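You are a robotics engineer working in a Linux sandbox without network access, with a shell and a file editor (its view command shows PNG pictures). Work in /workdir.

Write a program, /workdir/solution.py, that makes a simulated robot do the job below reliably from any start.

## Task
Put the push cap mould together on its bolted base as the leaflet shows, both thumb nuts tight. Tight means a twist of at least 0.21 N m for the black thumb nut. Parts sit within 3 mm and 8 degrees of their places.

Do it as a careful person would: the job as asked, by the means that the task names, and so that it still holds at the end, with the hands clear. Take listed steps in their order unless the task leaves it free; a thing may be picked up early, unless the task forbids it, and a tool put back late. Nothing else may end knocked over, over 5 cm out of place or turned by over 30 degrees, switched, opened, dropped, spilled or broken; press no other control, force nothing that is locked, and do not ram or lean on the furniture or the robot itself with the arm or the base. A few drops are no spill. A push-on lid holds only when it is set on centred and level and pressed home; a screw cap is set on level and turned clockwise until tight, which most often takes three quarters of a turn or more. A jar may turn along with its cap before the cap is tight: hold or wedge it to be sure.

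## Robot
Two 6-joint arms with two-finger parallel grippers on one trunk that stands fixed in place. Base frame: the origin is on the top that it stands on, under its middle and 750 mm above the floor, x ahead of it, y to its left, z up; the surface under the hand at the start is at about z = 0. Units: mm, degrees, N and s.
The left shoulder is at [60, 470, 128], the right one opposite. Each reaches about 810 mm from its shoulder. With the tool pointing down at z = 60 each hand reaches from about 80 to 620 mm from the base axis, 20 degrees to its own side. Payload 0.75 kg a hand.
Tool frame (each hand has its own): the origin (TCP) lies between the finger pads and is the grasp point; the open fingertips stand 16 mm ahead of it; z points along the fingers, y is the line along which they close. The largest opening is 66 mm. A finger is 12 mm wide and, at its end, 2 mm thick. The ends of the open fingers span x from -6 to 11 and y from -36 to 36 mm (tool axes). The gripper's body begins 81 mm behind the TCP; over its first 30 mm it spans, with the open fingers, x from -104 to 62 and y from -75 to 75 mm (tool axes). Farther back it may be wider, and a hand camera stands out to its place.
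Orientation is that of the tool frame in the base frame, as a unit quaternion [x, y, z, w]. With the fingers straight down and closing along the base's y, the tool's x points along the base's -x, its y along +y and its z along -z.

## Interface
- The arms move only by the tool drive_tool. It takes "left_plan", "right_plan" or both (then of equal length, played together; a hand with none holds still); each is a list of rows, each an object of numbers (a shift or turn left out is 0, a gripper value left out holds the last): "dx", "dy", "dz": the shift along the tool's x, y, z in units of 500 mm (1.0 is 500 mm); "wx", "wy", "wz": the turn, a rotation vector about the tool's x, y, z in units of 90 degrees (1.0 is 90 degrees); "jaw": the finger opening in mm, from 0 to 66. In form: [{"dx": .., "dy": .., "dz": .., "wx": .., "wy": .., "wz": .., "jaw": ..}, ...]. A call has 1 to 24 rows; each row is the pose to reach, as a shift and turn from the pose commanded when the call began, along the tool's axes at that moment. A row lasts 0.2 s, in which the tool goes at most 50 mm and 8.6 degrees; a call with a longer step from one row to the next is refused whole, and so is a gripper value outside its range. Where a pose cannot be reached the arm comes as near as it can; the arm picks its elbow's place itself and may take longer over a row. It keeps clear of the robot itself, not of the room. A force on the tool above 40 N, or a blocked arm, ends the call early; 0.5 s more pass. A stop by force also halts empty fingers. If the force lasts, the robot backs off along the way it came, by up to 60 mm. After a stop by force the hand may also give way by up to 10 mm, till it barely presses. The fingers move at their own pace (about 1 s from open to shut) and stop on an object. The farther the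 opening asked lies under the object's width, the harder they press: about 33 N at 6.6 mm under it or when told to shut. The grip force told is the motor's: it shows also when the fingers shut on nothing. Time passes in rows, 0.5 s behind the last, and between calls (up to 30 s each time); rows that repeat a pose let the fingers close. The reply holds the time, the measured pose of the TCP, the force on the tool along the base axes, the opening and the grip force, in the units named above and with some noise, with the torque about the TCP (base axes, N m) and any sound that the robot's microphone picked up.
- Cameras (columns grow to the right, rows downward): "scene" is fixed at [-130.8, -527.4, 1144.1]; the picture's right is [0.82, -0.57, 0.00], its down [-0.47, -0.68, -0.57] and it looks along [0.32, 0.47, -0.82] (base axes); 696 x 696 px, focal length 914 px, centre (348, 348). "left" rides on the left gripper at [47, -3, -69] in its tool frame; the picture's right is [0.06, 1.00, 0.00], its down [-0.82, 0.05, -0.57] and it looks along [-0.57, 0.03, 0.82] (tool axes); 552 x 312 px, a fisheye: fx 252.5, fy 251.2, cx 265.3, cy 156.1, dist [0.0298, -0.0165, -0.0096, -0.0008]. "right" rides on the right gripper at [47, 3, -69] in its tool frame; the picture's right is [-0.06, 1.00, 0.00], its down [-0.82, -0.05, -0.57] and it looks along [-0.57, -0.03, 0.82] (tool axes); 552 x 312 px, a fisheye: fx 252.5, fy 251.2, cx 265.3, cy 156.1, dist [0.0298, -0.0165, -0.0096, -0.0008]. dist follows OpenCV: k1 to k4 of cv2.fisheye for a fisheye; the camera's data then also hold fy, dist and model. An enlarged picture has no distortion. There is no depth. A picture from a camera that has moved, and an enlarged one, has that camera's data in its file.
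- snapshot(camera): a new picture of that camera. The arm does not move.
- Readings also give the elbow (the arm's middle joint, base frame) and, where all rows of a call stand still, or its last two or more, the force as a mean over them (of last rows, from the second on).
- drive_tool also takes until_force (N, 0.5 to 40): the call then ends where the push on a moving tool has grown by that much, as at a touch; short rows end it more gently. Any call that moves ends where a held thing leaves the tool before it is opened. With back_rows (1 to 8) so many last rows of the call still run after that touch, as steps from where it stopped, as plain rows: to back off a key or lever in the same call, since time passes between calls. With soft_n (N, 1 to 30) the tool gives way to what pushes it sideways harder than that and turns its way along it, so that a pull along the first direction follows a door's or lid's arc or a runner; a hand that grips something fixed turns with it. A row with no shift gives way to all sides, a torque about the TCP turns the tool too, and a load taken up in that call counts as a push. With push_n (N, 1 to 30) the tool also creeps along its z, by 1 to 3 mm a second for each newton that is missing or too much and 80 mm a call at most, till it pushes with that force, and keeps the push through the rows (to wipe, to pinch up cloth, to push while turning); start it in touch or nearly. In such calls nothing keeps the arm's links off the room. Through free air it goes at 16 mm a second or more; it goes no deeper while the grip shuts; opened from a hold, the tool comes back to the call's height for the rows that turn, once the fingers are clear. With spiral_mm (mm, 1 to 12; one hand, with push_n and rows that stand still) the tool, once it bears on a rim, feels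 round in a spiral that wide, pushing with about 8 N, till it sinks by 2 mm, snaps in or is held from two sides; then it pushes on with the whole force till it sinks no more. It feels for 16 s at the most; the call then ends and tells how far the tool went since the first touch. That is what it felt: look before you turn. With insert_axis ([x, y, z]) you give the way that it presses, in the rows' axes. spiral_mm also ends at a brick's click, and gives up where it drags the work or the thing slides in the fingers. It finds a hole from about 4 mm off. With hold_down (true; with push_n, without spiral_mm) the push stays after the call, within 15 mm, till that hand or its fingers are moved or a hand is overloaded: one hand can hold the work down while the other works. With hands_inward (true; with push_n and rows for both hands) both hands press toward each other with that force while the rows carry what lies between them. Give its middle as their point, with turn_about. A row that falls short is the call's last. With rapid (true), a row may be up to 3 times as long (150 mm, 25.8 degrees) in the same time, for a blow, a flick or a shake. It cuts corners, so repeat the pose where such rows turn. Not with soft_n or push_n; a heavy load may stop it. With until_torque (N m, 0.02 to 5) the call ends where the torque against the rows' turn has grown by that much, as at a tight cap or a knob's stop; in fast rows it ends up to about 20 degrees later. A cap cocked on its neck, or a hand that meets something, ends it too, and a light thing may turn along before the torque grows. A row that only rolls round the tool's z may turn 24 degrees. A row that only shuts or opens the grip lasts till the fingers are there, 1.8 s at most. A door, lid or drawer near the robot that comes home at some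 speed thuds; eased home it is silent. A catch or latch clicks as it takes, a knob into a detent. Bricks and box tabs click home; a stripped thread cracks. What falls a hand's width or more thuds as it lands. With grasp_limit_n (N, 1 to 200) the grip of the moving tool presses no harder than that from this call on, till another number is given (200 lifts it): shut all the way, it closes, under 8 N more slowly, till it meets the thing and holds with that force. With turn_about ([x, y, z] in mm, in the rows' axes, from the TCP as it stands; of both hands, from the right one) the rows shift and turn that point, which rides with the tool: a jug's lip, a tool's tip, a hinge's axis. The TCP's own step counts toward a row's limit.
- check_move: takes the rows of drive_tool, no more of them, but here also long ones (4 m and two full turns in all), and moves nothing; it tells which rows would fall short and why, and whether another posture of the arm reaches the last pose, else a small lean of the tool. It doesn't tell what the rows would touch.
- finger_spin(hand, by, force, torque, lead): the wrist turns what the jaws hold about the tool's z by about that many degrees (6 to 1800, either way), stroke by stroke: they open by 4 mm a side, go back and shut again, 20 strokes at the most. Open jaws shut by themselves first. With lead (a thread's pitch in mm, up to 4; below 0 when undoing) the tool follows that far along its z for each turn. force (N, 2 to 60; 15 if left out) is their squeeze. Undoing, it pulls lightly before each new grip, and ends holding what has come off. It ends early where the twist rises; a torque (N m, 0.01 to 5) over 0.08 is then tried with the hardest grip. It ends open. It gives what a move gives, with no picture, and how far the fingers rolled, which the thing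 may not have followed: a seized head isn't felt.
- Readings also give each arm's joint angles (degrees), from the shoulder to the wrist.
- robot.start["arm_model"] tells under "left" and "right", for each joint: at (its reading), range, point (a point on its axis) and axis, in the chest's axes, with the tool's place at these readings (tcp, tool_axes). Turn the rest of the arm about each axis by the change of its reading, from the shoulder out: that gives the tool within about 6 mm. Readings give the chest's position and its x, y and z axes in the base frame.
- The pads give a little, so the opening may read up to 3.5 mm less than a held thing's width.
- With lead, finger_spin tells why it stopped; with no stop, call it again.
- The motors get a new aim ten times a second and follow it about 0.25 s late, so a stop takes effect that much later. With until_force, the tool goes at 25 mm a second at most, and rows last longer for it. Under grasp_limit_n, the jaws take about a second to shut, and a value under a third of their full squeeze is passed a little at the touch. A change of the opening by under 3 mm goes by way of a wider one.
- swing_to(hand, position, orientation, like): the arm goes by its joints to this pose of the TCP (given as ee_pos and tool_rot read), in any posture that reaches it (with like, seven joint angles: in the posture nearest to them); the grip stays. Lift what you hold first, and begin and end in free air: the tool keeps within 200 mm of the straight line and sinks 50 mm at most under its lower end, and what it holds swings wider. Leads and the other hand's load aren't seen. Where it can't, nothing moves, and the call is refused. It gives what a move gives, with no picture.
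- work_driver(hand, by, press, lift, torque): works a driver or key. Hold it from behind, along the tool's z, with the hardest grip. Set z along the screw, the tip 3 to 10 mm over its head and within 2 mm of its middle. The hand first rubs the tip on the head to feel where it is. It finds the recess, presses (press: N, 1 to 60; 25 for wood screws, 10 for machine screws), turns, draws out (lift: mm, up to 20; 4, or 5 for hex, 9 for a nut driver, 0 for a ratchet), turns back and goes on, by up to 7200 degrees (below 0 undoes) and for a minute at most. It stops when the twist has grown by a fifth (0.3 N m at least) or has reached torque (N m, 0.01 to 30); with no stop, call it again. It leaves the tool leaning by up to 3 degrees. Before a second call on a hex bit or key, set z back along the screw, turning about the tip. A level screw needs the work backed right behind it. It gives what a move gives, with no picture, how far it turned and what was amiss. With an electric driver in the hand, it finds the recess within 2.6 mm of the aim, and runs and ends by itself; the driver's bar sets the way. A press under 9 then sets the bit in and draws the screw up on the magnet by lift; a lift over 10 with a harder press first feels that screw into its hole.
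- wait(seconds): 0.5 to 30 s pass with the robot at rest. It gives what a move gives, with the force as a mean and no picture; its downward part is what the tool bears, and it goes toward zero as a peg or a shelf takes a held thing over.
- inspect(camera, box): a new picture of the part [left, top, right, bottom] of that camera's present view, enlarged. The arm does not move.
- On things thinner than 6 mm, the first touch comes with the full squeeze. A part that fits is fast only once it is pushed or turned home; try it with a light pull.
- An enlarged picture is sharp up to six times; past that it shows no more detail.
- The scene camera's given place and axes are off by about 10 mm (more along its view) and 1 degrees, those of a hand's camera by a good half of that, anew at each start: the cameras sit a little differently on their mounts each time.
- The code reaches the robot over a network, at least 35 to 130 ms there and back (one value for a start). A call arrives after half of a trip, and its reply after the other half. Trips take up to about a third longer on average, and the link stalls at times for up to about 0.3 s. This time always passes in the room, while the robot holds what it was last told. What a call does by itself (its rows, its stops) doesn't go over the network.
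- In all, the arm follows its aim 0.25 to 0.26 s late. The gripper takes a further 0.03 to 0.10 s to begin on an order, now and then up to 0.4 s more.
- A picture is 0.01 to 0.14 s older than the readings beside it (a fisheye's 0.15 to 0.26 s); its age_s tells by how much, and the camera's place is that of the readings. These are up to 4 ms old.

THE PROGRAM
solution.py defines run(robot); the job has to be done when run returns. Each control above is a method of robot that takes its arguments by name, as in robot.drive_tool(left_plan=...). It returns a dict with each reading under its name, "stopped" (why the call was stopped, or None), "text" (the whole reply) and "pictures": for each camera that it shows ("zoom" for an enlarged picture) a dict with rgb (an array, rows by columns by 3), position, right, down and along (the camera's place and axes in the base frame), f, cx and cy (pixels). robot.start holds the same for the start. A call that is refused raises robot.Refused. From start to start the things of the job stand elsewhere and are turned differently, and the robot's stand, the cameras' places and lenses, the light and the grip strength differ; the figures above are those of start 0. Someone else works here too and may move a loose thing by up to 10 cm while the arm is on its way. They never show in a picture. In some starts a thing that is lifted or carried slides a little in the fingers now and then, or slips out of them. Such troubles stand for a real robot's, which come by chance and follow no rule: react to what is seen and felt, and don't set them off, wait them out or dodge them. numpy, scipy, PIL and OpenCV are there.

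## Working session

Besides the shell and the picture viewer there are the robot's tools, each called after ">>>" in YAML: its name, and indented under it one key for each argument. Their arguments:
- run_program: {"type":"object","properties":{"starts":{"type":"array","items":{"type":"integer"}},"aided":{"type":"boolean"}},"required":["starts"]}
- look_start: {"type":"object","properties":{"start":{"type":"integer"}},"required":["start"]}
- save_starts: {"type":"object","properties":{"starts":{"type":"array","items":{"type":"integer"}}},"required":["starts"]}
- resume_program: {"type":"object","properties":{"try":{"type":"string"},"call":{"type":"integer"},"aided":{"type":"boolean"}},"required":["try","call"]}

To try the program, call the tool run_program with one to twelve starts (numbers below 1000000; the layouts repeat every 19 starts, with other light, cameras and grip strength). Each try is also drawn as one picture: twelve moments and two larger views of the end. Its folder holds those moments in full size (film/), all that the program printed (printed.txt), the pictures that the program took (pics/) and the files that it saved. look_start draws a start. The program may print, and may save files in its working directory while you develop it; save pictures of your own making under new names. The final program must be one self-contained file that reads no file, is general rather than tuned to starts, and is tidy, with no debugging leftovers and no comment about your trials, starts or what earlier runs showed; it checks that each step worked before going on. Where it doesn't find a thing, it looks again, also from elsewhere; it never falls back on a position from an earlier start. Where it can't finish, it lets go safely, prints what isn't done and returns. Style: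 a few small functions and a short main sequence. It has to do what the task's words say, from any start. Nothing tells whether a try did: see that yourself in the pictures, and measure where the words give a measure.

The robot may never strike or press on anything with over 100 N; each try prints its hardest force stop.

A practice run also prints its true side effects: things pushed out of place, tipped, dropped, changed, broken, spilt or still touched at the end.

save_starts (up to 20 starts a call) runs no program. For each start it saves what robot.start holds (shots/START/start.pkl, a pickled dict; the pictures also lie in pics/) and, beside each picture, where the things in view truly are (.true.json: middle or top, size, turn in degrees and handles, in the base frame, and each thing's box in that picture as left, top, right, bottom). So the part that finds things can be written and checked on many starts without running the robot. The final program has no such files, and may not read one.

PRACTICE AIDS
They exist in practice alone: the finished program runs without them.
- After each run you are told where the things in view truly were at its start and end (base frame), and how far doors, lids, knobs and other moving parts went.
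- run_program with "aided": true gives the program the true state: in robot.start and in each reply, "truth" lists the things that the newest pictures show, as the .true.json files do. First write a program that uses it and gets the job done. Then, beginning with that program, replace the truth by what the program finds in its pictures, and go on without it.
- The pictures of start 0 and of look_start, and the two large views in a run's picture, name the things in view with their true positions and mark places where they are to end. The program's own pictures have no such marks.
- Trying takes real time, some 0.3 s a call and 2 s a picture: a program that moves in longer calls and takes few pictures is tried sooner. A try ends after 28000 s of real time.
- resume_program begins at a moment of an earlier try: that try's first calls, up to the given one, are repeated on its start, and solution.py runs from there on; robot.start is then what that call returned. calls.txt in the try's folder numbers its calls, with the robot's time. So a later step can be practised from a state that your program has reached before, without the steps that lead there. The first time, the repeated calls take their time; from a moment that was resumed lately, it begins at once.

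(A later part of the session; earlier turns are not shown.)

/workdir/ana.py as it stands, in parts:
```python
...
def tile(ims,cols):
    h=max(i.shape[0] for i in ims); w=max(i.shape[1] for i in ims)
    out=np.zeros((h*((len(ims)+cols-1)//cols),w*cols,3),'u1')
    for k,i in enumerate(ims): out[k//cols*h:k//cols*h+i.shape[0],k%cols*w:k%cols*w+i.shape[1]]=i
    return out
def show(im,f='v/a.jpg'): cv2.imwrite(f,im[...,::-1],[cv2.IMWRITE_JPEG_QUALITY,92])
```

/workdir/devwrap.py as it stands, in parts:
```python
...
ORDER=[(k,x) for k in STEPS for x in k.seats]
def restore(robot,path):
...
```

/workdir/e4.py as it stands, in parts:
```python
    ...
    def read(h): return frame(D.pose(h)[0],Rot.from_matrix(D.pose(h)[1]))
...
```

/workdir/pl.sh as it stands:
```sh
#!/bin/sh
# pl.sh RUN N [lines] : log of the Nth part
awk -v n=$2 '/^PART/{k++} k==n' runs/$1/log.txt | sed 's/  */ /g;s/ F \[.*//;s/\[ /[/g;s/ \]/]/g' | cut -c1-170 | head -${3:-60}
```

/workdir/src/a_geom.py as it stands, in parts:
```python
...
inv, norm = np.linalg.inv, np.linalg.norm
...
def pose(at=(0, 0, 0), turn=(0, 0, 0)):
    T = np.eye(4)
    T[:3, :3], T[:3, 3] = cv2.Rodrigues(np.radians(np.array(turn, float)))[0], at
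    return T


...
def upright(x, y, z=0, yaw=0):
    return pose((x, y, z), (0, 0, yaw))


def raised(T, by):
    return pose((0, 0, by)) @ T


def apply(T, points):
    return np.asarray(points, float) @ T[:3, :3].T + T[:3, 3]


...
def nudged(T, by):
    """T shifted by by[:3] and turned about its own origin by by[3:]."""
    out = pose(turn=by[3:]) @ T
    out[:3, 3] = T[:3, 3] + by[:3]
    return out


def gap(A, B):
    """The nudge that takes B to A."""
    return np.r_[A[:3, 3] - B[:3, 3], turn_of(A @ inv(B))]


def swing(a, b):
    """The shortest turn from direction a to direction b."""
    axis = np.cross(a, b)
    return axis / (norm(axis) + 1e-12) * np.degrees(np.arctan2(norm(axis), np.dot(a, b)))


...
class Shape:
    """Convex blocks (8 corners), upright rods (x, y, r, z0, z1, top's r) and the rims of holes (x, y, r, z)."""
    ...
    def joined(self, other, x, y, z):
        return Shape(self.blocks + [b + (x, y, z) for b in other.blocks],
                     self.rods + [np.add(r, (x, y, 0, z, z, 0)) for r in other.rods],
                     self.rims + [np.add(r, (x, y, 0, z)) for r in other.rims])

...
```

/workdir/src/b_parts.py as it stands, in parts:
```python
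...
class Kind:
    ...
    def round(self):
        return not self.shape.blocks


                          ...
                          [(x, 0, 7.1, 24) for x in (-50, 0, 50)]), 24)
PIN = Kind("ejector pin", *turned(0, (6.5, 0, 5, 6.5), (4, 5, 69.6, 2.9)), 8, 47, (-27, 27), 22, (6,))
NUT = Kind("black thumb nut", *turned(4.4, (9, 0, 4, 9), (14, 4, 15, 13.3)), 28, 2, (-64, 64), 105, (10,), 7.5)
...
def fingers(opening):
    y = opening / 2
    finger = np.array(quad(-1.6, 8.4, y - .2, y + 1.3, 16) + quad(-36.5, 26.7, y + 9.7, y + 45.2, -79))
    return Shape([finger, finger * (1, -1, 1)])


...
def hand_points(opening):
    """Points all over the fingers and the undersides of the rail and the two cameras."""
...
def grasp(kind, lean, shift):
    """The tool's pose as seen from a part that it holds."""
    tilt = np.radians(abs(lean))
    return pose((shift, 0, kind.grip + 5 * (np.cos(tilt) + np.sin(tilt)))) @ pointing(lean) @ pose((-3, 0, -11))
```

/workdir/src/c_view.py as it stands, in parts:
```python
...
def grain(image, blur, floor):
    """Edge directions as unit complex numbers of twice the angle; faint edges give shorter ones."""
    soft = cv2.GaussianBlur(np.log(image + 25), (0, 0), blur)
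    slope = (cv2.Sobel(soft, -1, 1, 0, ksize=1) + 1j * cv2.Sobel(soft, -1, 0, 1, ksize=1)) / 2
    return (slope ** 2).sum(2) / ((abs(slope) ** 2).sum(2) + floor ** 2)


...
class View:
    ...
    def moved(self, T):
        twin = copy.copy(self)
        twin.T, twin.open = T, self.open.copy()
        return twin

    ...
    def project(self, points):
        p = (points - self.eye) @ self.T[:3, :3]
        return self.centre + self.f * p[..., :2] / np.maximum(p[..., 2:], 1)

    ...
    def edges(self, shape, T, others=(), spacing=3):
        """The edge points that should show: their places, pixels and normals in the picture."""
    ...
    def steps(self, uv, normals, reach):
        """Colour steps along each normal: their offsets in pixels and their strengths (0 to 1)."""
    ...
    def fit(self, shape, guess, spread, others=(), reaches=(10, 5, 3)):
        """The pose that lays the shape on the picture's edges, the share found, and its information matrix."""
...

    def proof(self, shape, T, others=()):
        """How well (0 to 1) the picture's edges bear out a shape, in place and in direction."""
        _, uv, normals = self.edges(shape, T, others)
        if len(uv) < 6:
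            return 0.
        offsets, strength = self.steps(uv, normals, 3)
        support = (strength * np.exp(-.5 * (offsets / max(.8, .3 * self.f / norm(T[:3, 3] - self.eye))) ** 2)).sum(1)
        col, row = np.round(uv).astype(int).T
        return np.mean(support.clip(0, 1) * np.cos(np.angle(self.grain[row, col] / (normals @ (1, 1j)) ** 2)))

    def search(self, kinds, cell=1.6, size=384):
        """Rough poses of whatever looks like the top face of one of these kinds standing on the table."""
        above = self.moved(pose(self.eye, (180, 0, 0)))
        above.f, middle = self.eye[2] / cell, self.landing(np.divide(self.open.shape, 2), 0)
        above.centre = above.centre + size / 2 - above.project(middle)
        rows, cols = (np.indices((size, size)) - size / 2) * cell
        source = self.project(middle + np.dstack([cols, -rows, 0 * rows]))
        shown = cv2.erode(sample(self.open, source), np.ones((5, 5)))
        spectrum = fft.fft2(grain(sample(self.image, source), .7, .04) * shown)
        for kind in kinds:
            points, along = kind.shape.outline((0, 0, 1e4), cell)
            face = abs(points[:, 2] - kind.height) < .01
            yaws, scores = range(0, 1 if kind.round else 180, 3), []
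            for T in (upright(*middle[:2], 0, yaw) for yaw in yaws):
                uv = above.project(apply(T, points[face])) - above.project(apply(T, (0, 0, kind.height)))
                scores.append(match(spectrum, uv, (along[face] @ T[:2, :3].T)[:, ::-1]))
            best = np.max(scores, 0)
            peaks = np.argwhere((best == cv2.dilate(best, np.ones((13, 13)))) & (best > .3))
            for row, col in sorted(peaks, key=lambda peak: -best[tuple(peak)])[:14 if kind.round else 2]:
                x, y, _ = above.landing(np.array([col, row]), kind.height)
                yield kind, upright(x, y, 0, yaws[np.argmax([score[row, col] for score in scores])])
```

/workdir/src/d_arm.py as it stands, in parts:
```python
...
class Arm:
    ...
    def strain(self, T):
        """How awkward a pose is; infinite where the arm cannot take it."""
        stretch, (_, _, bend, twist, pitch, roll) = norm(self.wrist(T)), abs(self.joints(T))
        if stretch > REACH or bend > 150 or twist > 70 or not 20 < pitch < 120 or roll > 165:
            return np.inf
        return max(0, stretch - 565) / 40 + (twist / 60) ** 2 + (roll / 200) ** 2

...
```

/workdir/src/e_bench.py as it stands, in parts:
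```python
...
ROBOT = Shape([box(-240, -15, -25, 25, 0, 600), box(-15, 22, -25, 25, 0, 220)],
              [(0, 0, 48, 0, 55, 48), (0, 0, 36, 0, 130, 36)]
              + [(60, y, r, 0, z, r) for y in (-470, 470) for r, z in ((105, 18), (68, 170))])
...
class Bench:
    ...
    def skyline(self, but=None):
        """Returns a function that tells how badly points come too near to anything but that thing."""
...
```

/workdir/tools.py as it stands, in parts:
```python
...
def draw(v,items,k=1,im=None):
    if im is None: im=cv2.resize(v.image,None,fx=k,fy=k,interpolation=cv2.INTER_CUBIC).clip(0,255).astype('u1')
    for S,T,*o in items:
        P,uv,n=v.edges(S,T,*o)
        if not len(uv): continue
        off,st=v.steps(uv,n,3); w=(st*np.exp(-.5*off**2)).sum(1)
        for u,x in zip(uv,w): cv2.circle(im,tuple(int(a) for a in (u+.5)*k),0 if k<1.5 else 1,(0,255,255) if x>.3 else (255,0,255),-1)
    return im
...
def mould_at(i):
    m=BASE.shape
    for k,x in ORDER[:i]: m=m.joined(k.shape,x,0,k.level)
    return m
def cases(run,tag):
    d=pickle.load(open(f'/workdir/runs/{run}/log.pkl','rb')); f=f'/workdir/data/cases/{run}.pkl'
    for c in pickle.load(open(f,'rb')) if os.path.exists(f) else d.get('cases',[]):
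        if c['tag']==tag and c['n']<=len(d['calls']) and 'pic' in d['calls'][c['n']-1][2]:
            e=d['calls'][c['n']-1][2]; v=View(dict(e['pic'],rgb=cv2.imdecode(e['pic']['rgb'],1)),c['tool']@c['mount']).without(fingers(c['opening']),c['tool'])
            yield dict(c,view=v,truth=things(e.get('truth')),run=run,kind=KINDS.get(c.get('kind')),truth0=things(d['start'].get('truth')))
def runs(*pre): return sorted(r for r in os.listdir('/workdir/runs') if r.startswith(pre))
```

View /workdir/v/a.jpg

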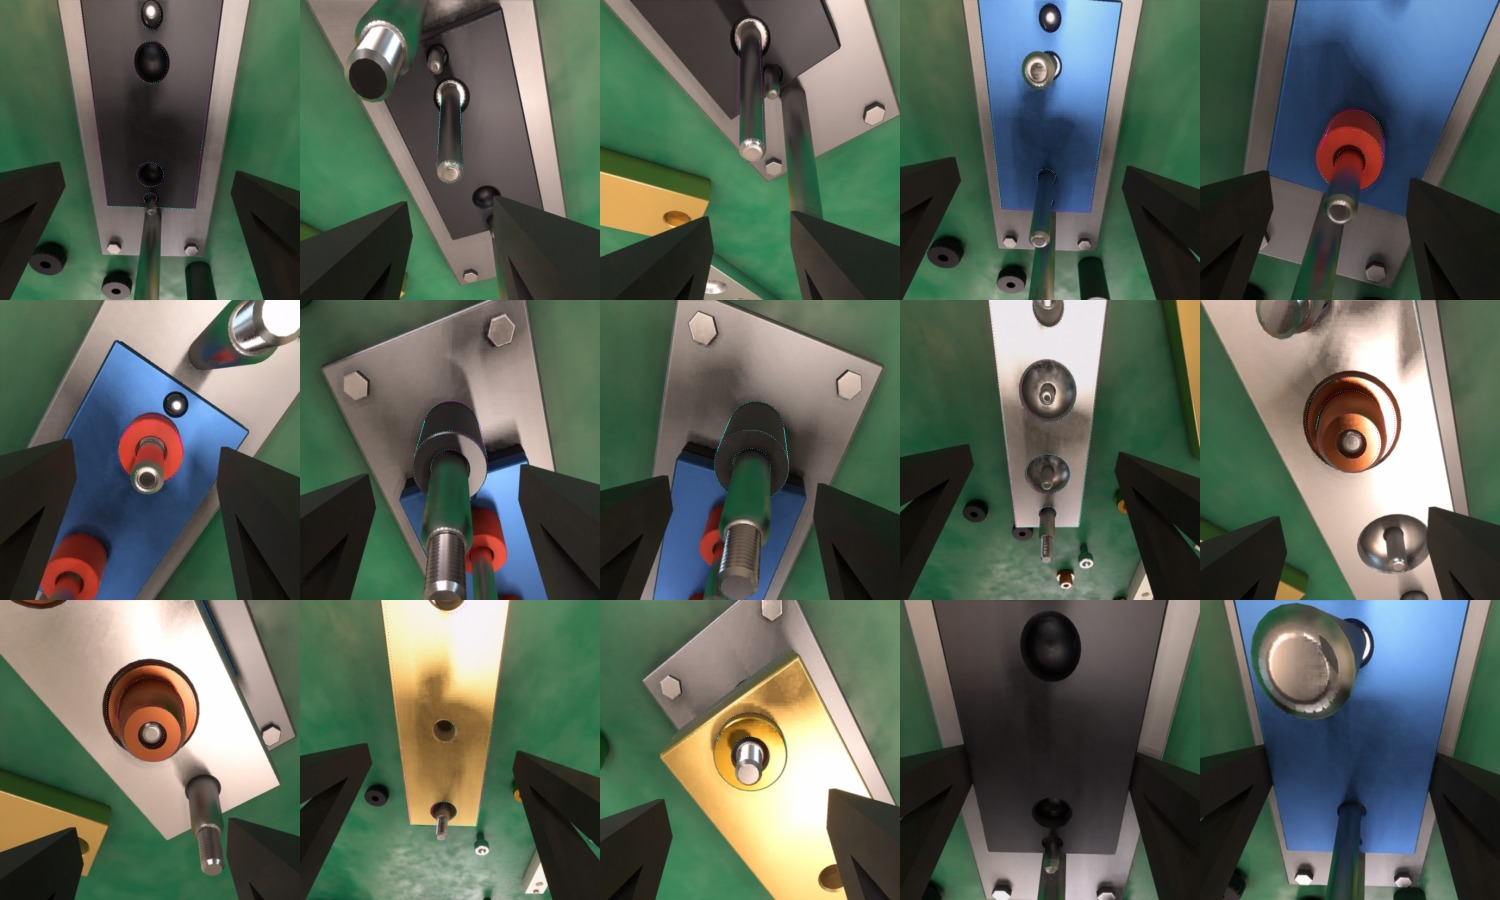

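```bash
cd /workdir && python3 - <<'E'
p='src/c_view.py'; s=open(p).read()
a=s.index("    def proof("); b=s.index("    def search(")
s=s[:a]+'''    def agreement(self, shape, T, others=()):
        """How well (up to 1) the picture bears out each edge point of a shape, in place and in direction."""
        _, uv, normals = self.edges(shape, T, others)
        if len(uv) < 6:
            return np.zeros(1)
        offsets, strength = self.steps(uv, normals, 3)
        support = (strength * np.exp(-.5 * (offsets / max(.8, .3 * self.f / norm(T[:3, 3] - self.eye))) ** 2)).sum(1)
        col, row = np.round(uv).astype(int).T
        return support.clip(0, 1) * np.cos(np.angle(self.grain[row, col] / (normals @ (1, 1j)) ** 2))

    def proof(self, shape, T, others=()):
        return self.agreement(shape, T, others).mean()

'''+s[b:]
open(p,'w').write(s)
E
cat > t1.py <<'E'
from tools import *
rng=np.random.default_rng(0)
def hold(view,kind,T0,others):
    pinch=apply(inv(T0),(3,0,10))*(1-kind.round,0,1)
    shape,guess=Shape().joined(kind.shape,*-pinch),T0@pose(pinch)
    fits=[view.fit(shape,nudged(guess,np.r_[.8*slid,0,.6*slid,0,turn,0]),(3,.7,3,.5,4,.5),others,(20,10,5))[:2] for slid in range(-9,10,3) for turn in range(-30,31,6)]
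    A=[view.agreement(shape,T,others) for T,_ in fits]; g=np.array([norm(gap(T,guess)) for T,_ in fits]); n0=len(view.agreement(shape,guess,others))
    sc=[np.array([s for _,s in fits])-g/300]+[np.array([(a-b).sum()/n0 for a in A])-g/300 for b in(.15,.3)]
    return [fits[np.argmax(s)][0]@pose(-pinch) for s in sc]
for run in ('022_start14','022_start8','022_start10','022_start9'):
  for c in cases(run,'hold'):
    if run!='022_start14' and c['kind'] is not PIN: continue
    v=c['view'].moved(c['mount']); others=[(mould_at(c['idx']),inv(c['tool'])@c['base'])]; out=[]; t=time.time()
    if v.proof(c['kind'].shape,c['T'],others)<.4: continue
    for k in range(2):
        d=rng.uniform(-1,1,3)*(4,7,25)*k; P=pose((3,0,10)); T0=P@pose((d[0],0,d[1]),(0,d[2],0))@inv(P)@c['T']
        out.append([round(norm(gap(T,c['T'])[:3]),1) for T in hold(v,c['kind'],T0,others)])
    if np.max(out)>.7: print(run[4:],c['n'],c['kind'].name[-8:],'%.2f'%v.proof(c['kind'].shape,c['T'],others),np.ravel(out),d,'%.1fs'%(time.time()-t))
E
time python3 t1.py
```

```text
start14 88 ctor pin 0.63 [0.1 0.1 0.1 0.7 2.8 2.8] [-2.59  5.08  2.07] 1.6s
start14 95 ctor pin 0.62 [0.  1.5 1.5 0.3 2.  2. ] [-3.01  2.39  7.36] 1.5s
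start14 121 ctor pin 0.72 [0.1 2.3 2.3 0.7 4.7 4.7] [ 1.77  0.35 -9.49] 1.6s
start14 176 d buffer 0.86 [ 0.1  0.   0.   0.  13.5  0. ] [  2.37  -3.77 -22.4 ] 1.4s
start14 191 d buffer 0.92 [0.  4.1 4.1 0.1 4.1 4.1] [ 0.64 -2.82  8.6 ] 1.6s
start14 285 y spacer 0.61 [20.5  0.1  0.1  0.   0.2  0.2] [  2.58  -0.28 -13.38] 1.8s
start14 297 re plate 0.73 [0.1 1.5 1.5 0.  1.5 1.5] [ 0.31 -0.8  21.55] 5.0s
start14 351 re plate 0.68 [0.2 1.5 1.5 0.  1.5 1.5] [ -3.47   4.78 -21.67] 5.2s
start14 417 ty plate 0.80 [0.  1.2 1.2 0.3 1.2 1.2] [ 2.58 -1.18 16.49] 5.0s
start8 84 ctor pin 0.62 [0.2 1.8 1.8 0.1 0.1 0.1] [-3.42 -0.   12.2 ] 1.6s
start8 95 ctor pin 0.73 [0.2 5.2 0.2 0.4 3.9 3.7] [ 1.81 -5.77 -5.25] 1.4s
start8 123 ctor pin 0.71 [0.2 1.2 1.2 0.2 1.1 1.1] [  1.07  -0.05 -16.82] 1.5s
start10 88 ctor pin 0.55 [ 0.7 11.1  3.1  3.4  3.4  3.4] [-0.32  0.1  14.48] 1.5s
start9 96 ctor pin 0.64 [ 1.9 17.9 17.9  4.  25.7  5.2] [-0.15  4.39  5.14] 1.4s
start9 110 ctor pin 0.43 [34.3  6.6  6.6 33.9  6.1  4.6] [ 2.68 -1.65 -8.72] 1.5s
real	1m45.661s
user	1m44.184s
sys	0m0.222s
```

```bash
cd /workdir && python3 - <<'E'
from tools import *
ims=[]
for run,ns in (('022_start14',(88,95,112,113,114,121)),('022_start8',(84,)),('022_start10',(88,)),('022_start9',(96,))):
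  for c in cases(run,'hold'):
    if c['n'] in ns:
        v=c['view'].moved(c['mount']); others=[(mould_at(c['idx']),inv(c['tool'])@c['base'])]
        im=draw(v,[(c['kind'].shape,c['T'],others)],2.5); u=int(v.project(c['T'][:3,3])[0]*2.5)
        ims.append(im[200:1080,u-100:u+100]); print(run,c['n'],c['T'][:3,2],c['T'][:3,3],gap(c['T'],c['before']))
show(tile(ims,7))
E
```

```text
022_start14 88 [-0.2   0.   -0.98] [13.16 -0.35 62.89] [-1.31 -0.42  0.54  0.13 -0.18 -0.03]
022_start14 95 [-0.22  0.   -0.98] [14.43 -0.19 62.45] [ 1.27  0.16 -0.44 -0.1   0.89  0.02]
022_start14 121 [-0.49 -0.   -0.87] [28.75 -0.07 58.47] [ 1.38  0.32 -0.7  -0.3   1.47  0.15]
022_start8 84 [-0.16 -0.   -0.99] [11.59 -0.02 62.48] [-3.22 -0.22  0.31 -0.   -2.98  0.  ]
022_start10 88 [ 0.44 -0.   -0.9 ] [-15.57   0.07  59.67] [ -5.07  -1.08   1.33   0.6  -13.45   0.21]
022_start9 96 [ 0.16  0.   -0.99] [-13.07  -0.7   69.76] [-13.05  -0.01   1.32  -0.17  -9.66  -0.01]
```

View /workdir/v/a.jpg

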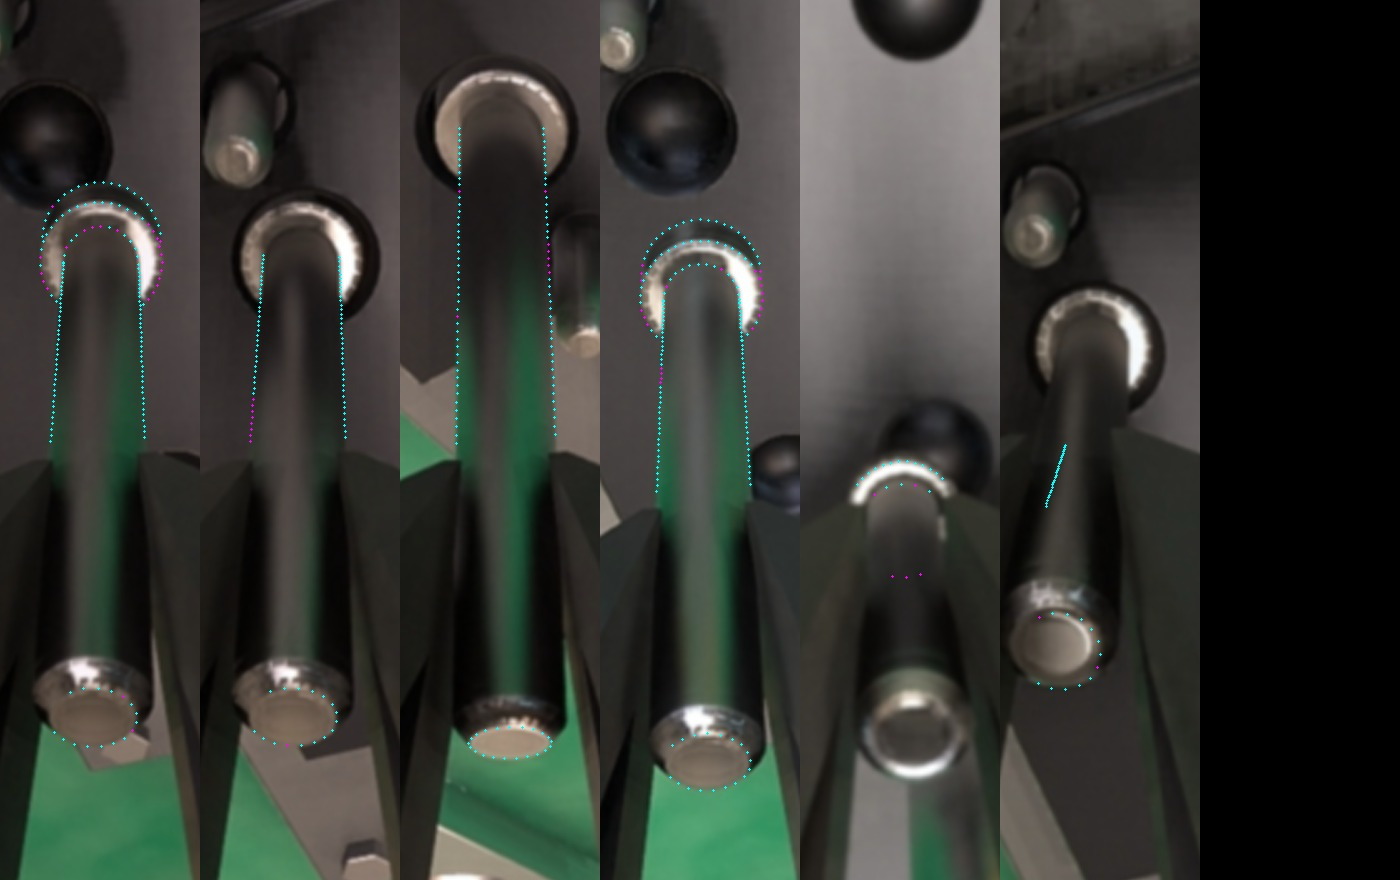

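```bash
cd /workdir && sed -i 's/(6.5, 0, 5, 6.5), (4, 5, 69.6, 2.9)/(6.5, 0, 5, 6.2), (4, 5, 69.6, 2.85)/' src/b_parts.py && sed -i "s/c\['tool'\]@c\['mount'\]).without(fingers(c\['opening'\]),c\['tool'\])/c['tool']@c['mount']); raw=v; v=v.without(fingers(c['opening']),c['tool'])/; s/dict(c,view=v,/dict(c,view=v,raw=raw,/" tools.py && cat > t1.py <<'E'
from tools import *
rng=np.random.default_rng(0)
def hold(view,kind,T0,others):
    pinch=apply(inv(T0),(3,0,10))*(1-kind.round,0,1)
    shape,guess=Shape().joined(kind.shape,*-pinch),T0@pose(pinch)
    axis, kept = (guess[:3, 2], (1, 0, 1)) if kind.round else (guess[:3, 1], (0, 1, 0))
    guess = nudged(guess, np.r_[0, -guess[1, 3], 0, swing(axis, axis * kept)])
    narrow=view.fit(shape,guess,(1.5,.7,1,.5,1.5,.5),others,(20,10,5,4))[0]
    fits=[narrow]+[view.fit(shape,nudged(guess,np.r_[.8*slid,0,.6*slid,0,turn,0]),(2,.7,3,.5,3,.5),others,(20,10,5,4))[0] for slid in range(-9,10,3) for turn in range(-30,31,6)]
    n0=len(view.agreement(shape,guess,others))
    def merit(T):
        a=view.agreement(shape,T,others); return a.sum()/max(len(a),.8*n0)-norm(gap(T,guess))/400+.04*(T is narrow)
    T=max(fits,key=merit); return T@pose(-pinch),T is narrow,merit(T)
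for run in ('022_start14','022_start8'):
  for c in cases(run,'hold'):
    if run!='022_start14' and c['kind'] is not PIN: continue
    v=c['raw'].moved(c['mount']); others=[(mould_at(c['idx']),inv(c['tool'])@raised(c['base'],-1.5)),(fingers(c['opening']-1),pose())]; out=[]; t=time.time()
    ref,nar,m=hold(v,c['kind'],c['before'],others)
    for k in range(3 if c['kind'].round else 1):
        d=rng.uniform(-1,1,3)*(2,7,20); P=pose((3,0,10)); T0=P@pose((d[0],0,d[1]),(0,d[2],0))@inv(P)@ref
        out.append(round(norm(gap(hold(v,c['kind'],T0,others)[0],ref)[:3]),1))
    if np.max(out)>.7 or not nar or c['kind'] is PIN or m<.55: print(run[4:],c['n'],c['kind'].name[-8:],'%.2f'%m,nar,gap(ref,c['before'])[[0,2,4]],np.ravel(out))
E
time python3 t1.py
```

```text
start14 88 ctor pin 0.70 True [-1.2   0.37 -0.21] [2.9 2.5 0.2]
start14 95 ctor pin 0.73 True [ 0.34 -0.66 -0.21] [0.  0.1 0. ]
start14 109 ctor pin 0.80 True [-0.65  0.32 -0.73] [0.1 0.  0.1]
start14 121 ctor pin 0.80 True [ 0.16 -0.71 -0.59] [0.2 3.  3.5]
start14 137 er plate 0.80 True [-0.22 -0.5   0.09] [0.9]
start14 154 er plate 0.84 True [0.01 0.02 0.11] [0.9]
start14 191 d buffer 0.94 True [ 0.04 -0.03 -0.01] [4.3 0.1 0.3]
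start14 202 d buffer 0.88 True [-0.32  0.83  0.05] [0.1 4.  0.1]
start14 332 re plate 0.80 True [-0.14  3.15 -0.57] [1.3]
start14 464 ide bush 0.75 True [ 0.12 -0.27  0.03] [0.9 0.2 0.9]
start8 84 ctor pin 0.72 True [-3.13  0.34 -2.86] [0.2 0.2 0.2]
start8 95 ctor pin 0.77 True [0.29 0.06 0.21] [0.3 0.4 0. ]
start8 110 ctor pin 0.78 True [-1.59  1.66 -3.01] [0.  1.5 2. ]
start8 123 ctor pin 0.78 False [-0.34 -1.71  0.71] [0.1 0.  0. ]
real	3m24.994s
user	3m24.364s
sys	0m0.293s
```

```bash
cd /workdir && cat > t2.py <<'E'
import sys,os,glob
for f in sorted(glob.glob('/workdir/src/*.py'))+['/workdir/devwrap.py']: exec(compile(open(f).read(),f,'exec'))
os.chdir('/tmp')
f,i=restore(None,'/workdir/runs/022_start9/ck/152.pkl'); k=ORDER[i][0]
th=[t for t in f.bench.things if t.kind is k][0]; print(th.T[:3,3]); cr=f.bench.skyline(th)
for arm in f.arms:
  for lean in (0,-20,-36,-44,20,28,36):
    c=[]
    for yaw in range(0,360,15):
        tool=th.T@upright(0,0,0,yaw)@grasp(k,lean,0); c.append((arm.strain(tool)+arm.strain(raised(tool,35)),cr(apply(tool,hand_points(34)))))
    c=np.array(c); print(arm.side[0],lean,' '.join('%2.0f%s'%(b,'*' if a>9 else ' ') for a,b in c))
E
python3 t2.py; grep -h "check_move" -r e*.py devlib.py | head -3; ls runs/022_start9/film | head -20
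```

```text
[73. 27.  0.]
l 0 22  22  22  22  22  22  22* 22* 22  22  22  22  22  22  22  22  22  22  22  22  22  22  22  22 
l -20 22  22  22  22  22  22* 22* 22* 22  22  22  22  22  22  22  22  22  22  22  22  22  22  22  22 
l -36 22  22  22  22  22  22* 22* 22* 22  22  22  22  22  22  22  22  22  22* 22* 22* 22  22  22  22 
l -44 22  22  22  22  22  22* 22* 22* 22* 22  22  22  22  22  22  22  22* 22*  2* 22* 22* 22* 22  22 
l 20 21  22  22  22  22  22  22* 22  22  22  22  22  22  22  22  22  22  22  22  22  22  22  22  22 
l 28 22  22  22  22  22  22  22* 22  22  22  22  22  22  22  22  22  22  22  22  22  22  22  22  22 
l 36 22  22  22  22  22  22* 10* 22* 22  22  22  22  22  22  22  22  22  22  22  22  22  22  22  22 
r 0 22  22  22  22  22  22  22  22  22  22  22  22  22  22  22  22  22  22* 22* 22  22  22  22  22 
r -20 22  22  22  22  22  22  22  22  22  22  22  22  22  22  22  22  22  22* 22* 22* 22  22  22  22 
r -36 22  22  22  22  22  22* 22* 22* 22  22  22  22  22  22  22  22* 22* 22* 22* 22* 22* 22* 22  22 
r -44 22  22  22  22  22* 22* 22* 22* 22* 22  22  22  22  22  22* 22* 22* 22*  2* 22* 22* 22* 22  22 
r 20 21  22  22  22  22  22  22  22  22  22  22  22  22  22  22  22  22  22  22* 22  22  22  22  22 
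r 28 22  22  22  22  22* 22* 22* 22* 22* 22  22  22  22  22  22  22  22  22  22* 22  22  22  22  22 
r 36 22  22  22  22* 22* 22* 10* 22* 22* 22* 22  22  22  22  22  22  22  22* 22* 22* 22  22  22  22 
00_0s.png
01_18s.png
02_35s.png
03_56s.png
04_76s.png
05_93s.png
06_108s.png
07_128s.png
08_152s.png
09_182s.png
10_216s.png
11_254s.png
```

View /workdir/runs/022_start9/film.png

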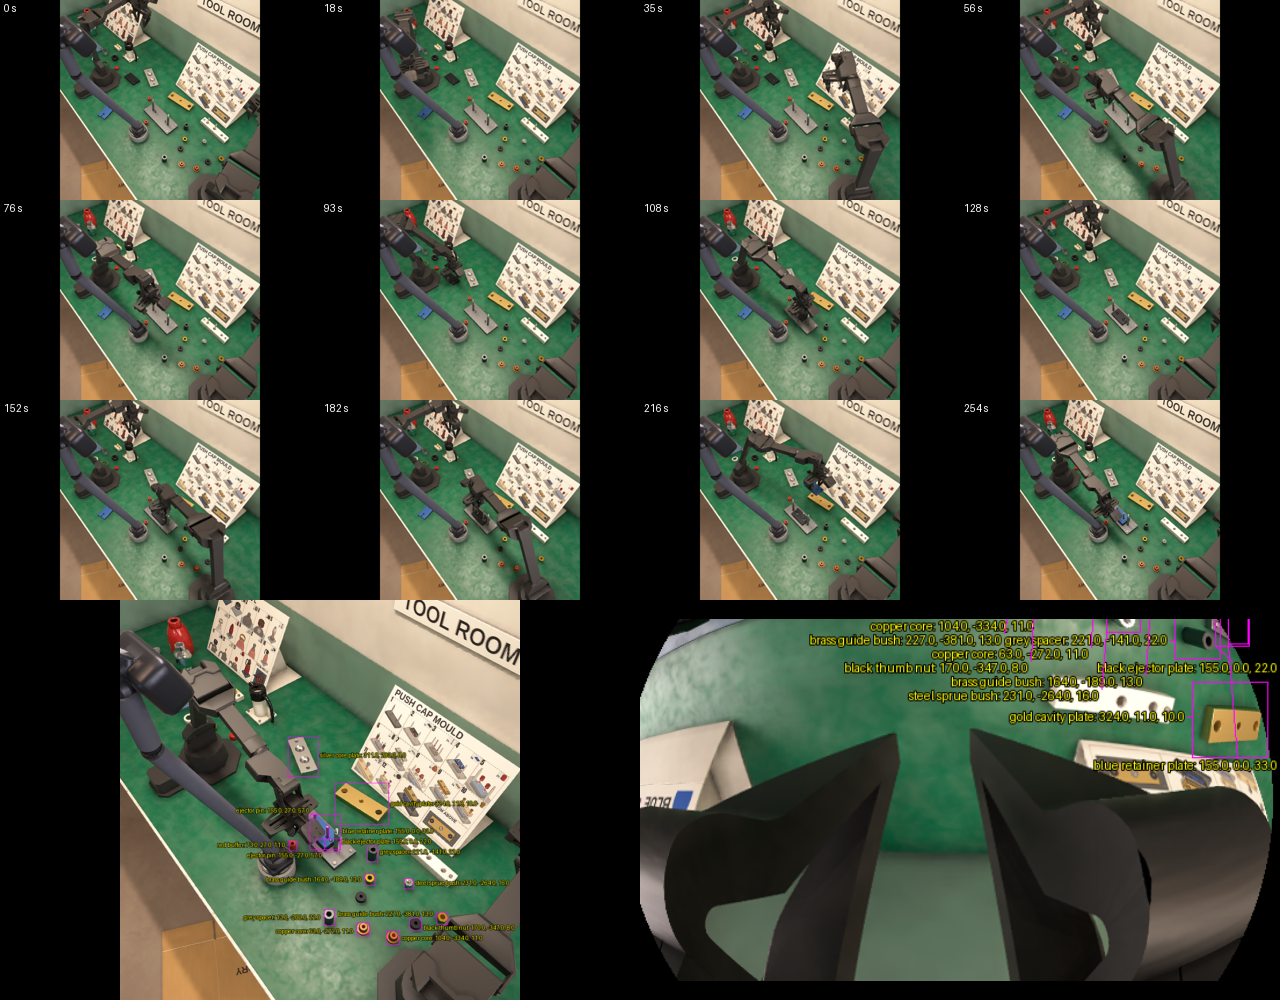

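```bash
cd /workdir && cat > t2.py <<'E'
import sys,os,glob
for f in sorted(glob.glob('/workdir/src/*.py'))+['/workdir/devwrap.py']: exec(compile(open(f).read(),f,'exec'))
os.chdir('/tmp')
f,i=restore(None,'/workdir/runs/022_start9/ck/152.pkl'); k=ORDER[i][0]
th=[t for t in f.bench.things if t.kind is k][0]; cr=f.bench.skyline(th); R=ROBOT; ROBOT=Shape(); cr0=f.bench.skyline(th); out=[]
for up in (0,8):
 for lean in range(-56,57,4):
    row=''
    for yaw in range(0,360,5):
        tool=raised(th.T@upright(0,0,0,yaw)@grasp(k,lean,0),up); P=apply(tool,hand_points(30)); s=min(a.strain(tool)+a.strain(raised(tool,35)) for a in f.arms)
        row+='_' if P[:,2].min()<4 else '#' if cr0(P)>3 else '*' if s>9 else 'b' if cr(P)>3 else 'O'
    if 'b' in row or 'O' in row: print(up,'%3d'%lean,row)
E
python3 t2.py
```

```text
0 -52 bbbbbbbbbb********####################################************bbbbbb
0 -48 bbbbbbbbbbb*******####################################***********bbbbbbb
0 -44 bbbbbbbbbbbbb*****####################################**********bbbbbbbb
0 -40 bbbbbbbbbbbbbbb***####################################*******bbbbbbbbbbb
0 -36 bbbbbbbbbbbbbbb****###################################*****bbbbbbbbbbbbb
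0 -32 bbbbbbbbbbbbbbbb**######b##############################****bbbbbbbbbbbbb
0 -28 bbbbbbbbbbbbbbbbbbb###bbbb#############################**bbbbbbbbbbbbbbb
0 -24 bbbbbbbbbbbbbbbbbbbb#bbbbb############################bbbbbbbbbbbbbbbbbb
0 -20 bbbbbbbbbbbbbbbbbbbbbbbbbb######################b######bbbbbbbbbbbbbbbbb
0 -16 bbbbbbbbbbbbbbbbbbbbbbbbbbbb####bb###########bbbbbb####bbbbbbbbbbbbbbbbb
0 -12 bbbbbbbbbbbbbbbbbbbbbbbbbbbbb##bbb######bbb#bbbbbbbb##bbbbbbbbbbbbbbbbbb
0  -8 bbbbbbbbbbbbbbbbbbbbbbbbbbbb##bbbbbbbbbbbbbbbbbbbbbbb##bbbbbbbbbbbbbbbbb
0  -4 bbbbbbbbbbbbbbbbbbbbbbbbbbbbbbbbbbbbbbbbbbbbbbbbbbbbbbbbbbbbbbbbbbbbbbbb
0   0 bb########bbbbbbb#bbbbbbbbbbbbbbbbbbbbbbbbbbbbbbbbbbbbbbbbbbbbbbb#bbbbbb
0   4 bb########bbbbbb##bbbbbbbbbbbbbbbbbbbbbbbbbbbbbbbbbbbbbbbbbb#######bbbbb
0   8 b#########bbbOb####bbbbbbbbbbbbbbbbbbbbbbbbbbbbbbbbbbbbbbbbb########bbbb
0  12 b##########bb######bbbbbbbbbbbbbbbbbbbbbbbbbbbbbbbbbbbbbbbbb##########bb
0  16 b##########O#######bbbbbbbbbbbbbbbbbbbbbbbbbbbbbbbbbbbbb#bbb###########b
0  20 ###################bbbbbbbbbbbbbbbbbbbbbbbbbbbbbbbbbbbbb##bb############
0  24 ###################*bbbbbbbbbbbbbbbbbbbbbbbbbbbbbbbbbbb#################
0  28 ###################**bbbbbbbbbbbbbbbbbbbbbbbbbbbbbbbbb##################
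0  32 ###################****bbbbbbbbbbbbbbbbbbbbbbbbbbbbbbb##################
0  36 ###################****bbbbbbbbbbbbbbbbbbbbbbbbbbbbbbb##################
0  40 ##################********bbbbbbbbbbbbbbbbbbbbbbbbb****#################
0  44 ##################**********bbbbbbbbbbbbbbbbbbbbb*****##################
8 -56 bbbbbbbbb*********###################################**************bbbbb
8 -52 bbbbbbbbbb********####################################************bbbbbb
8 -48 bbbbbbbbbbb*******####################################***********bbbbbbb
8 -44 bbbbbbbbbbbb******####################################*********bbbbbbbbb
8 -40 bbbbbbbbbbbbbbb***####################################******bbbbbbbbbbbb
8 -36 bbbbbbbbbbbbbbb****#####b#############################*****bbbbbbbbbbbbb
8 -32 bbbbbbbbbbbbbbbbb***###bb#############################****bbbbbbbbbbbbbb
8 -28 bbbbbbbbbbbbbbbbbbbb##bbbbb####################b######bbbbbbbbbbbbbbbbbb
8 -24 bbbbbbbbbbbbbbbbbbbbbbbbbbb##################b#b######bbbbbbbbbbbbbbbbbb
8 -20 bbbbbbbbbbbbbbbbbbbbbbbbbbbb#####b###########bbbbb####bbbbbbbbbbbbbbbbbb
8 -16 bbbbbbbbbbbbbbbbbbbbbbbbbbbbb###bb###########bbbbbb###bbbbbbbbbbbbbbbbbb
8 -12 bbbbbbbbbbbbbbbbbbbbbbbbbbbbb##bbb#bbbb#bbbbbbbbbbbb##bbbbbbbbbbbbbbbbbb
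8  -8 bbbbbbbbbbbbbbbbbbbbbbbbbbbb##bbbbbbbbbbbbbbbbbbbbbbb#bbbbbbbbbbbbbbbbbb
8  -4 bbbbbbbbbbbbbbbbbbbbbbbbbbbbbbbbbbbbbbbbbbbbbbbbbbbbbbbbbbbbbbbbbbbbbbbb
8   0 bbbbbbbbbbbbbbbbb#bbbbbbbbbbbbbbbbbbbbbbbbbbbbbbbbbbbbbbbbbbbbbbb#bbbbbb
8   4 bbbbbbbbbbbbbbbb##bbbbbbbbbbbbbbbbbbbbbbbbbbbbbbbbbbbbbbbbbb#######bbbbb
8   8 bb#######bbbbOb###bbbbbbbbbbbbbbbbbbbbbbbbbbbbbbbbbbbbbbbbbb########bbbb
8  12 bb########bbbO####bbbbbbbbbbbbbbbbbbbbbbbbbbbbbbbbbbbbbbbbbb#########bbb
8  16 bb#########O######bbbbbbbbbbbbbbbbbbbbbbbbbbbbbbbbbbbbbbbbbb###########b
8  20 ###########O######bbbbbbbbbbbbbbbbbbbbbbbbbbbbbbbbbbbbbbbbbb############
8  24 ##################**bbbbbbbbbbbbbbbbbbbbbbbbbbbbbbbbbbbbb##b############
8  28 ##################**bbbbbbbbbbbbbbbbbbbbbbbbbbbbbbbbbb##################
8  32 ##################****bbbbbbbbbbbbbbbbbbbbbbbbbbbbbbbb##################
8  36 ##################*****bbbbbbbbbbbbbbbbbbbbbbbbbbbbbbb##################
8  40 ##################*******bbbbbbbbbbbbbbbbbbbbbbbbbb****#################
8  44 ##################*********bbbbbbbbbbbbbbbbbbbbb******##################
8  48 ##################***********bbbbbbbbbbbbbbbbbb*******##################
```

```bash
cd /workdir && ./pl.sh 022_start14 9 90 | grep -vE "doff|mould|p15|p45" | cut -c1-110 | sed -n '4,52p'
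```

```text
 fit 0.66 [477.1 273.3 2.2] d [0.11 0.67 1.84 -0.51 -0.3 0.95]
 #293 t451 l p8 [477.6 270.6 20.9] err [0.8 0.1 -1.8 -0.1 -0. 0.2]
 crept [0.76 0.11 0.19] [-0.06 -0.02 0.17]
 #294 jaws 0 -> 55.2 33.0 [477.2 270.7 20.5]
 #295 t454 l p12 [472.5 274.9 24.8] err [-3.9 1.6 -7.6 0.3 1. 0.]
 #297 look f443 | silver core [181.0, 85.0, 151.0] y-90.0 t0
 hold 0.73 [-0.28 0.38 0.71 1.52 0.08 -0.2]
 #298 look f413 | silver core [181.0, 85.0, 151.0] y-90.0 t0
 #299 t462 l p30 [304.4 49. 136.1] err [-1.1 -0.2 -1.9 0.2 0.3 0.3]
 #302 t466 l p7 [304.5 50.9 123.6] err [-1.1 1.8 -1.3 0.6 0.4 -0.3]
 #303 t467 l p7 [306.3 48.3 123.6] err [0.9 -1.1 0. -0.2 -0.4 0.]
 #304 t469 l p7 [305.2 47.7 123.7] err [-0.5 -1. 0.1 -0.4 0.3 0.1]
 #305 t470 l p7 [306.1 49.7 123.7] err [0.5 0.9 0. 0.2 -0.2 -0.1]
 #306 t471 l p7 [306. 50. 123.8] err [0.2 0.7 0.1 0.1 -0.1 0.]
 crept [0.36 0.92 -0.18] [0.73 0.2 -0.33]
 #307 t473 l p7 [305.6 48.6 117.5] err [-0. -0.7 0.5 -0.1 0.1 0.]
 lower 61 True [0.01 -0.49 -4.5] [1.12 0.77 -0.32]
 #308 t474 l p7 [305.3 47.8 107.3] err [-0.1 -1.4 -0.7 0.2 0.4 0.]
 #309 t476 l p7 [305.3 48.1 105.7] err [-0.4 -1.8 -1.2 -0.3 0.3 0.1]
 #310 t477 l p7 [305.3 48.2 105.7] err [-0.2 -0.5 -0. -0.2 0.1 0.]
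 #311 t478 l p7 [304.7 48.9 105.8] err [-0.8 -0.1 0.1 0.2 -0. 0.2]
 #312 t480 l p7 [304.5 49.1 106.] err [-0.8 0.1 0.2 -0. 0.2 -0.1]
 #313 t481 l p7 [305.1 48.9 106.3] err [-0.3 -0.2 0.2 -0.1 -0. 0.]
 crept [-0.54 -0.19 0.27] [0.44 0.01 0.22]
 #314 t482 l p7 [305.4 48.8 101.] err [-0.1 -0.2 2. -0.4 -0.3 -0.3]
 lower 43 True [-0.19 -0.3 -3.04] [0.77 0.02 -0.08]
 #315 t484 l p7 [305.1 48.3 95.1] err [-0.5 -0.7 0.1 -0.1 0.1 -0.3]
 #316 t485 l p7 [305.1 48.3 93.9] err [-0.9 -1.2 0.7 -0.4 -0.3 -0.2]
 #317 t487 l p7 [305.1 48.3 94.] err [-0.3 -0.5 0.1 -0.1 0.1 -0.]
 #318 t488 l p7 [305.1 48.4 94.1] err [-0.3 -0.5 1. -0.1 -0. 0.]
 #319 t489 l p7 [305.1 48.4 94.] err [-0.3 -0.5 0.8 -0.2 0. 0.]
 #320 t491 l p7 [305.1 48.4 94.] err [-0.3 -0.5 -0. -0.1 0.1 -0.]
 crept [-0.45 -0.71 1.] [-0.03 -0.35 -0.16]
 #321 t492 l p7 [305. 48.5 88.4] err [-0.5 -0.4 2.4 -0. -0.3 0.1]
 #322 t494 l p7 [305.2 48.6 83.7] err [-0.7 -0.8 0.3 0.1 -0. 0.1]
 lower 30 True [-0.43 -0.53 -7.28] [1.19 -0.07 -0.04]
 #323 t495 l p7 [305.6 48.3 65.2] err [-0.1 -1. 0.1 0.6 -0.2 -0.2]
 #324 t497 l p7 [305.7 48.3 64.8] err [-0.1 -1.4 8.7 -0.2 -0.6 -0.1]
 #325 t498 l p7 [305.7 48.3 64.9] err [-0.1 -2. 8.9 -0.3 -0.6 -0.1]
 #326 t500 l p7 [305.6 48.3 64.9] err [-0.1 -2.6 8.9 -0.4 -0.5 -0.1]
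 #327 rock 1.5 [305.6 48.3 64.9]
 #328 t504 l p7 [305.6 48.3 64.9] err [-0. -3.1 8.9 -0.6 -0.5 -0.1]
 #329 rock 2.5 [305.6 48.5 64.9]
 lower 0 False [0.04 -0.55 3.86] [0.81 -0.2 -0.14]
 #330 t511 l p7 [309.2 54.9 132.8] err [3.7 5.3 -5.2 1.7 0.2 0.]
 #332 look f443 | silver core [183.0, 85.0, 143.0] y-89.0 t2
 hold 0.74 [-0.1 -0.01 3.22 0.22 -0.61 -0.3]
 #333 look f411 | silver core [183.0, 86.0, 143.0] y-89.0 t2
 #334 t517 l p30 [303.3 50. 137.7] err [-2.3 1.1 -0.3 -0.3 0. 0.]
```

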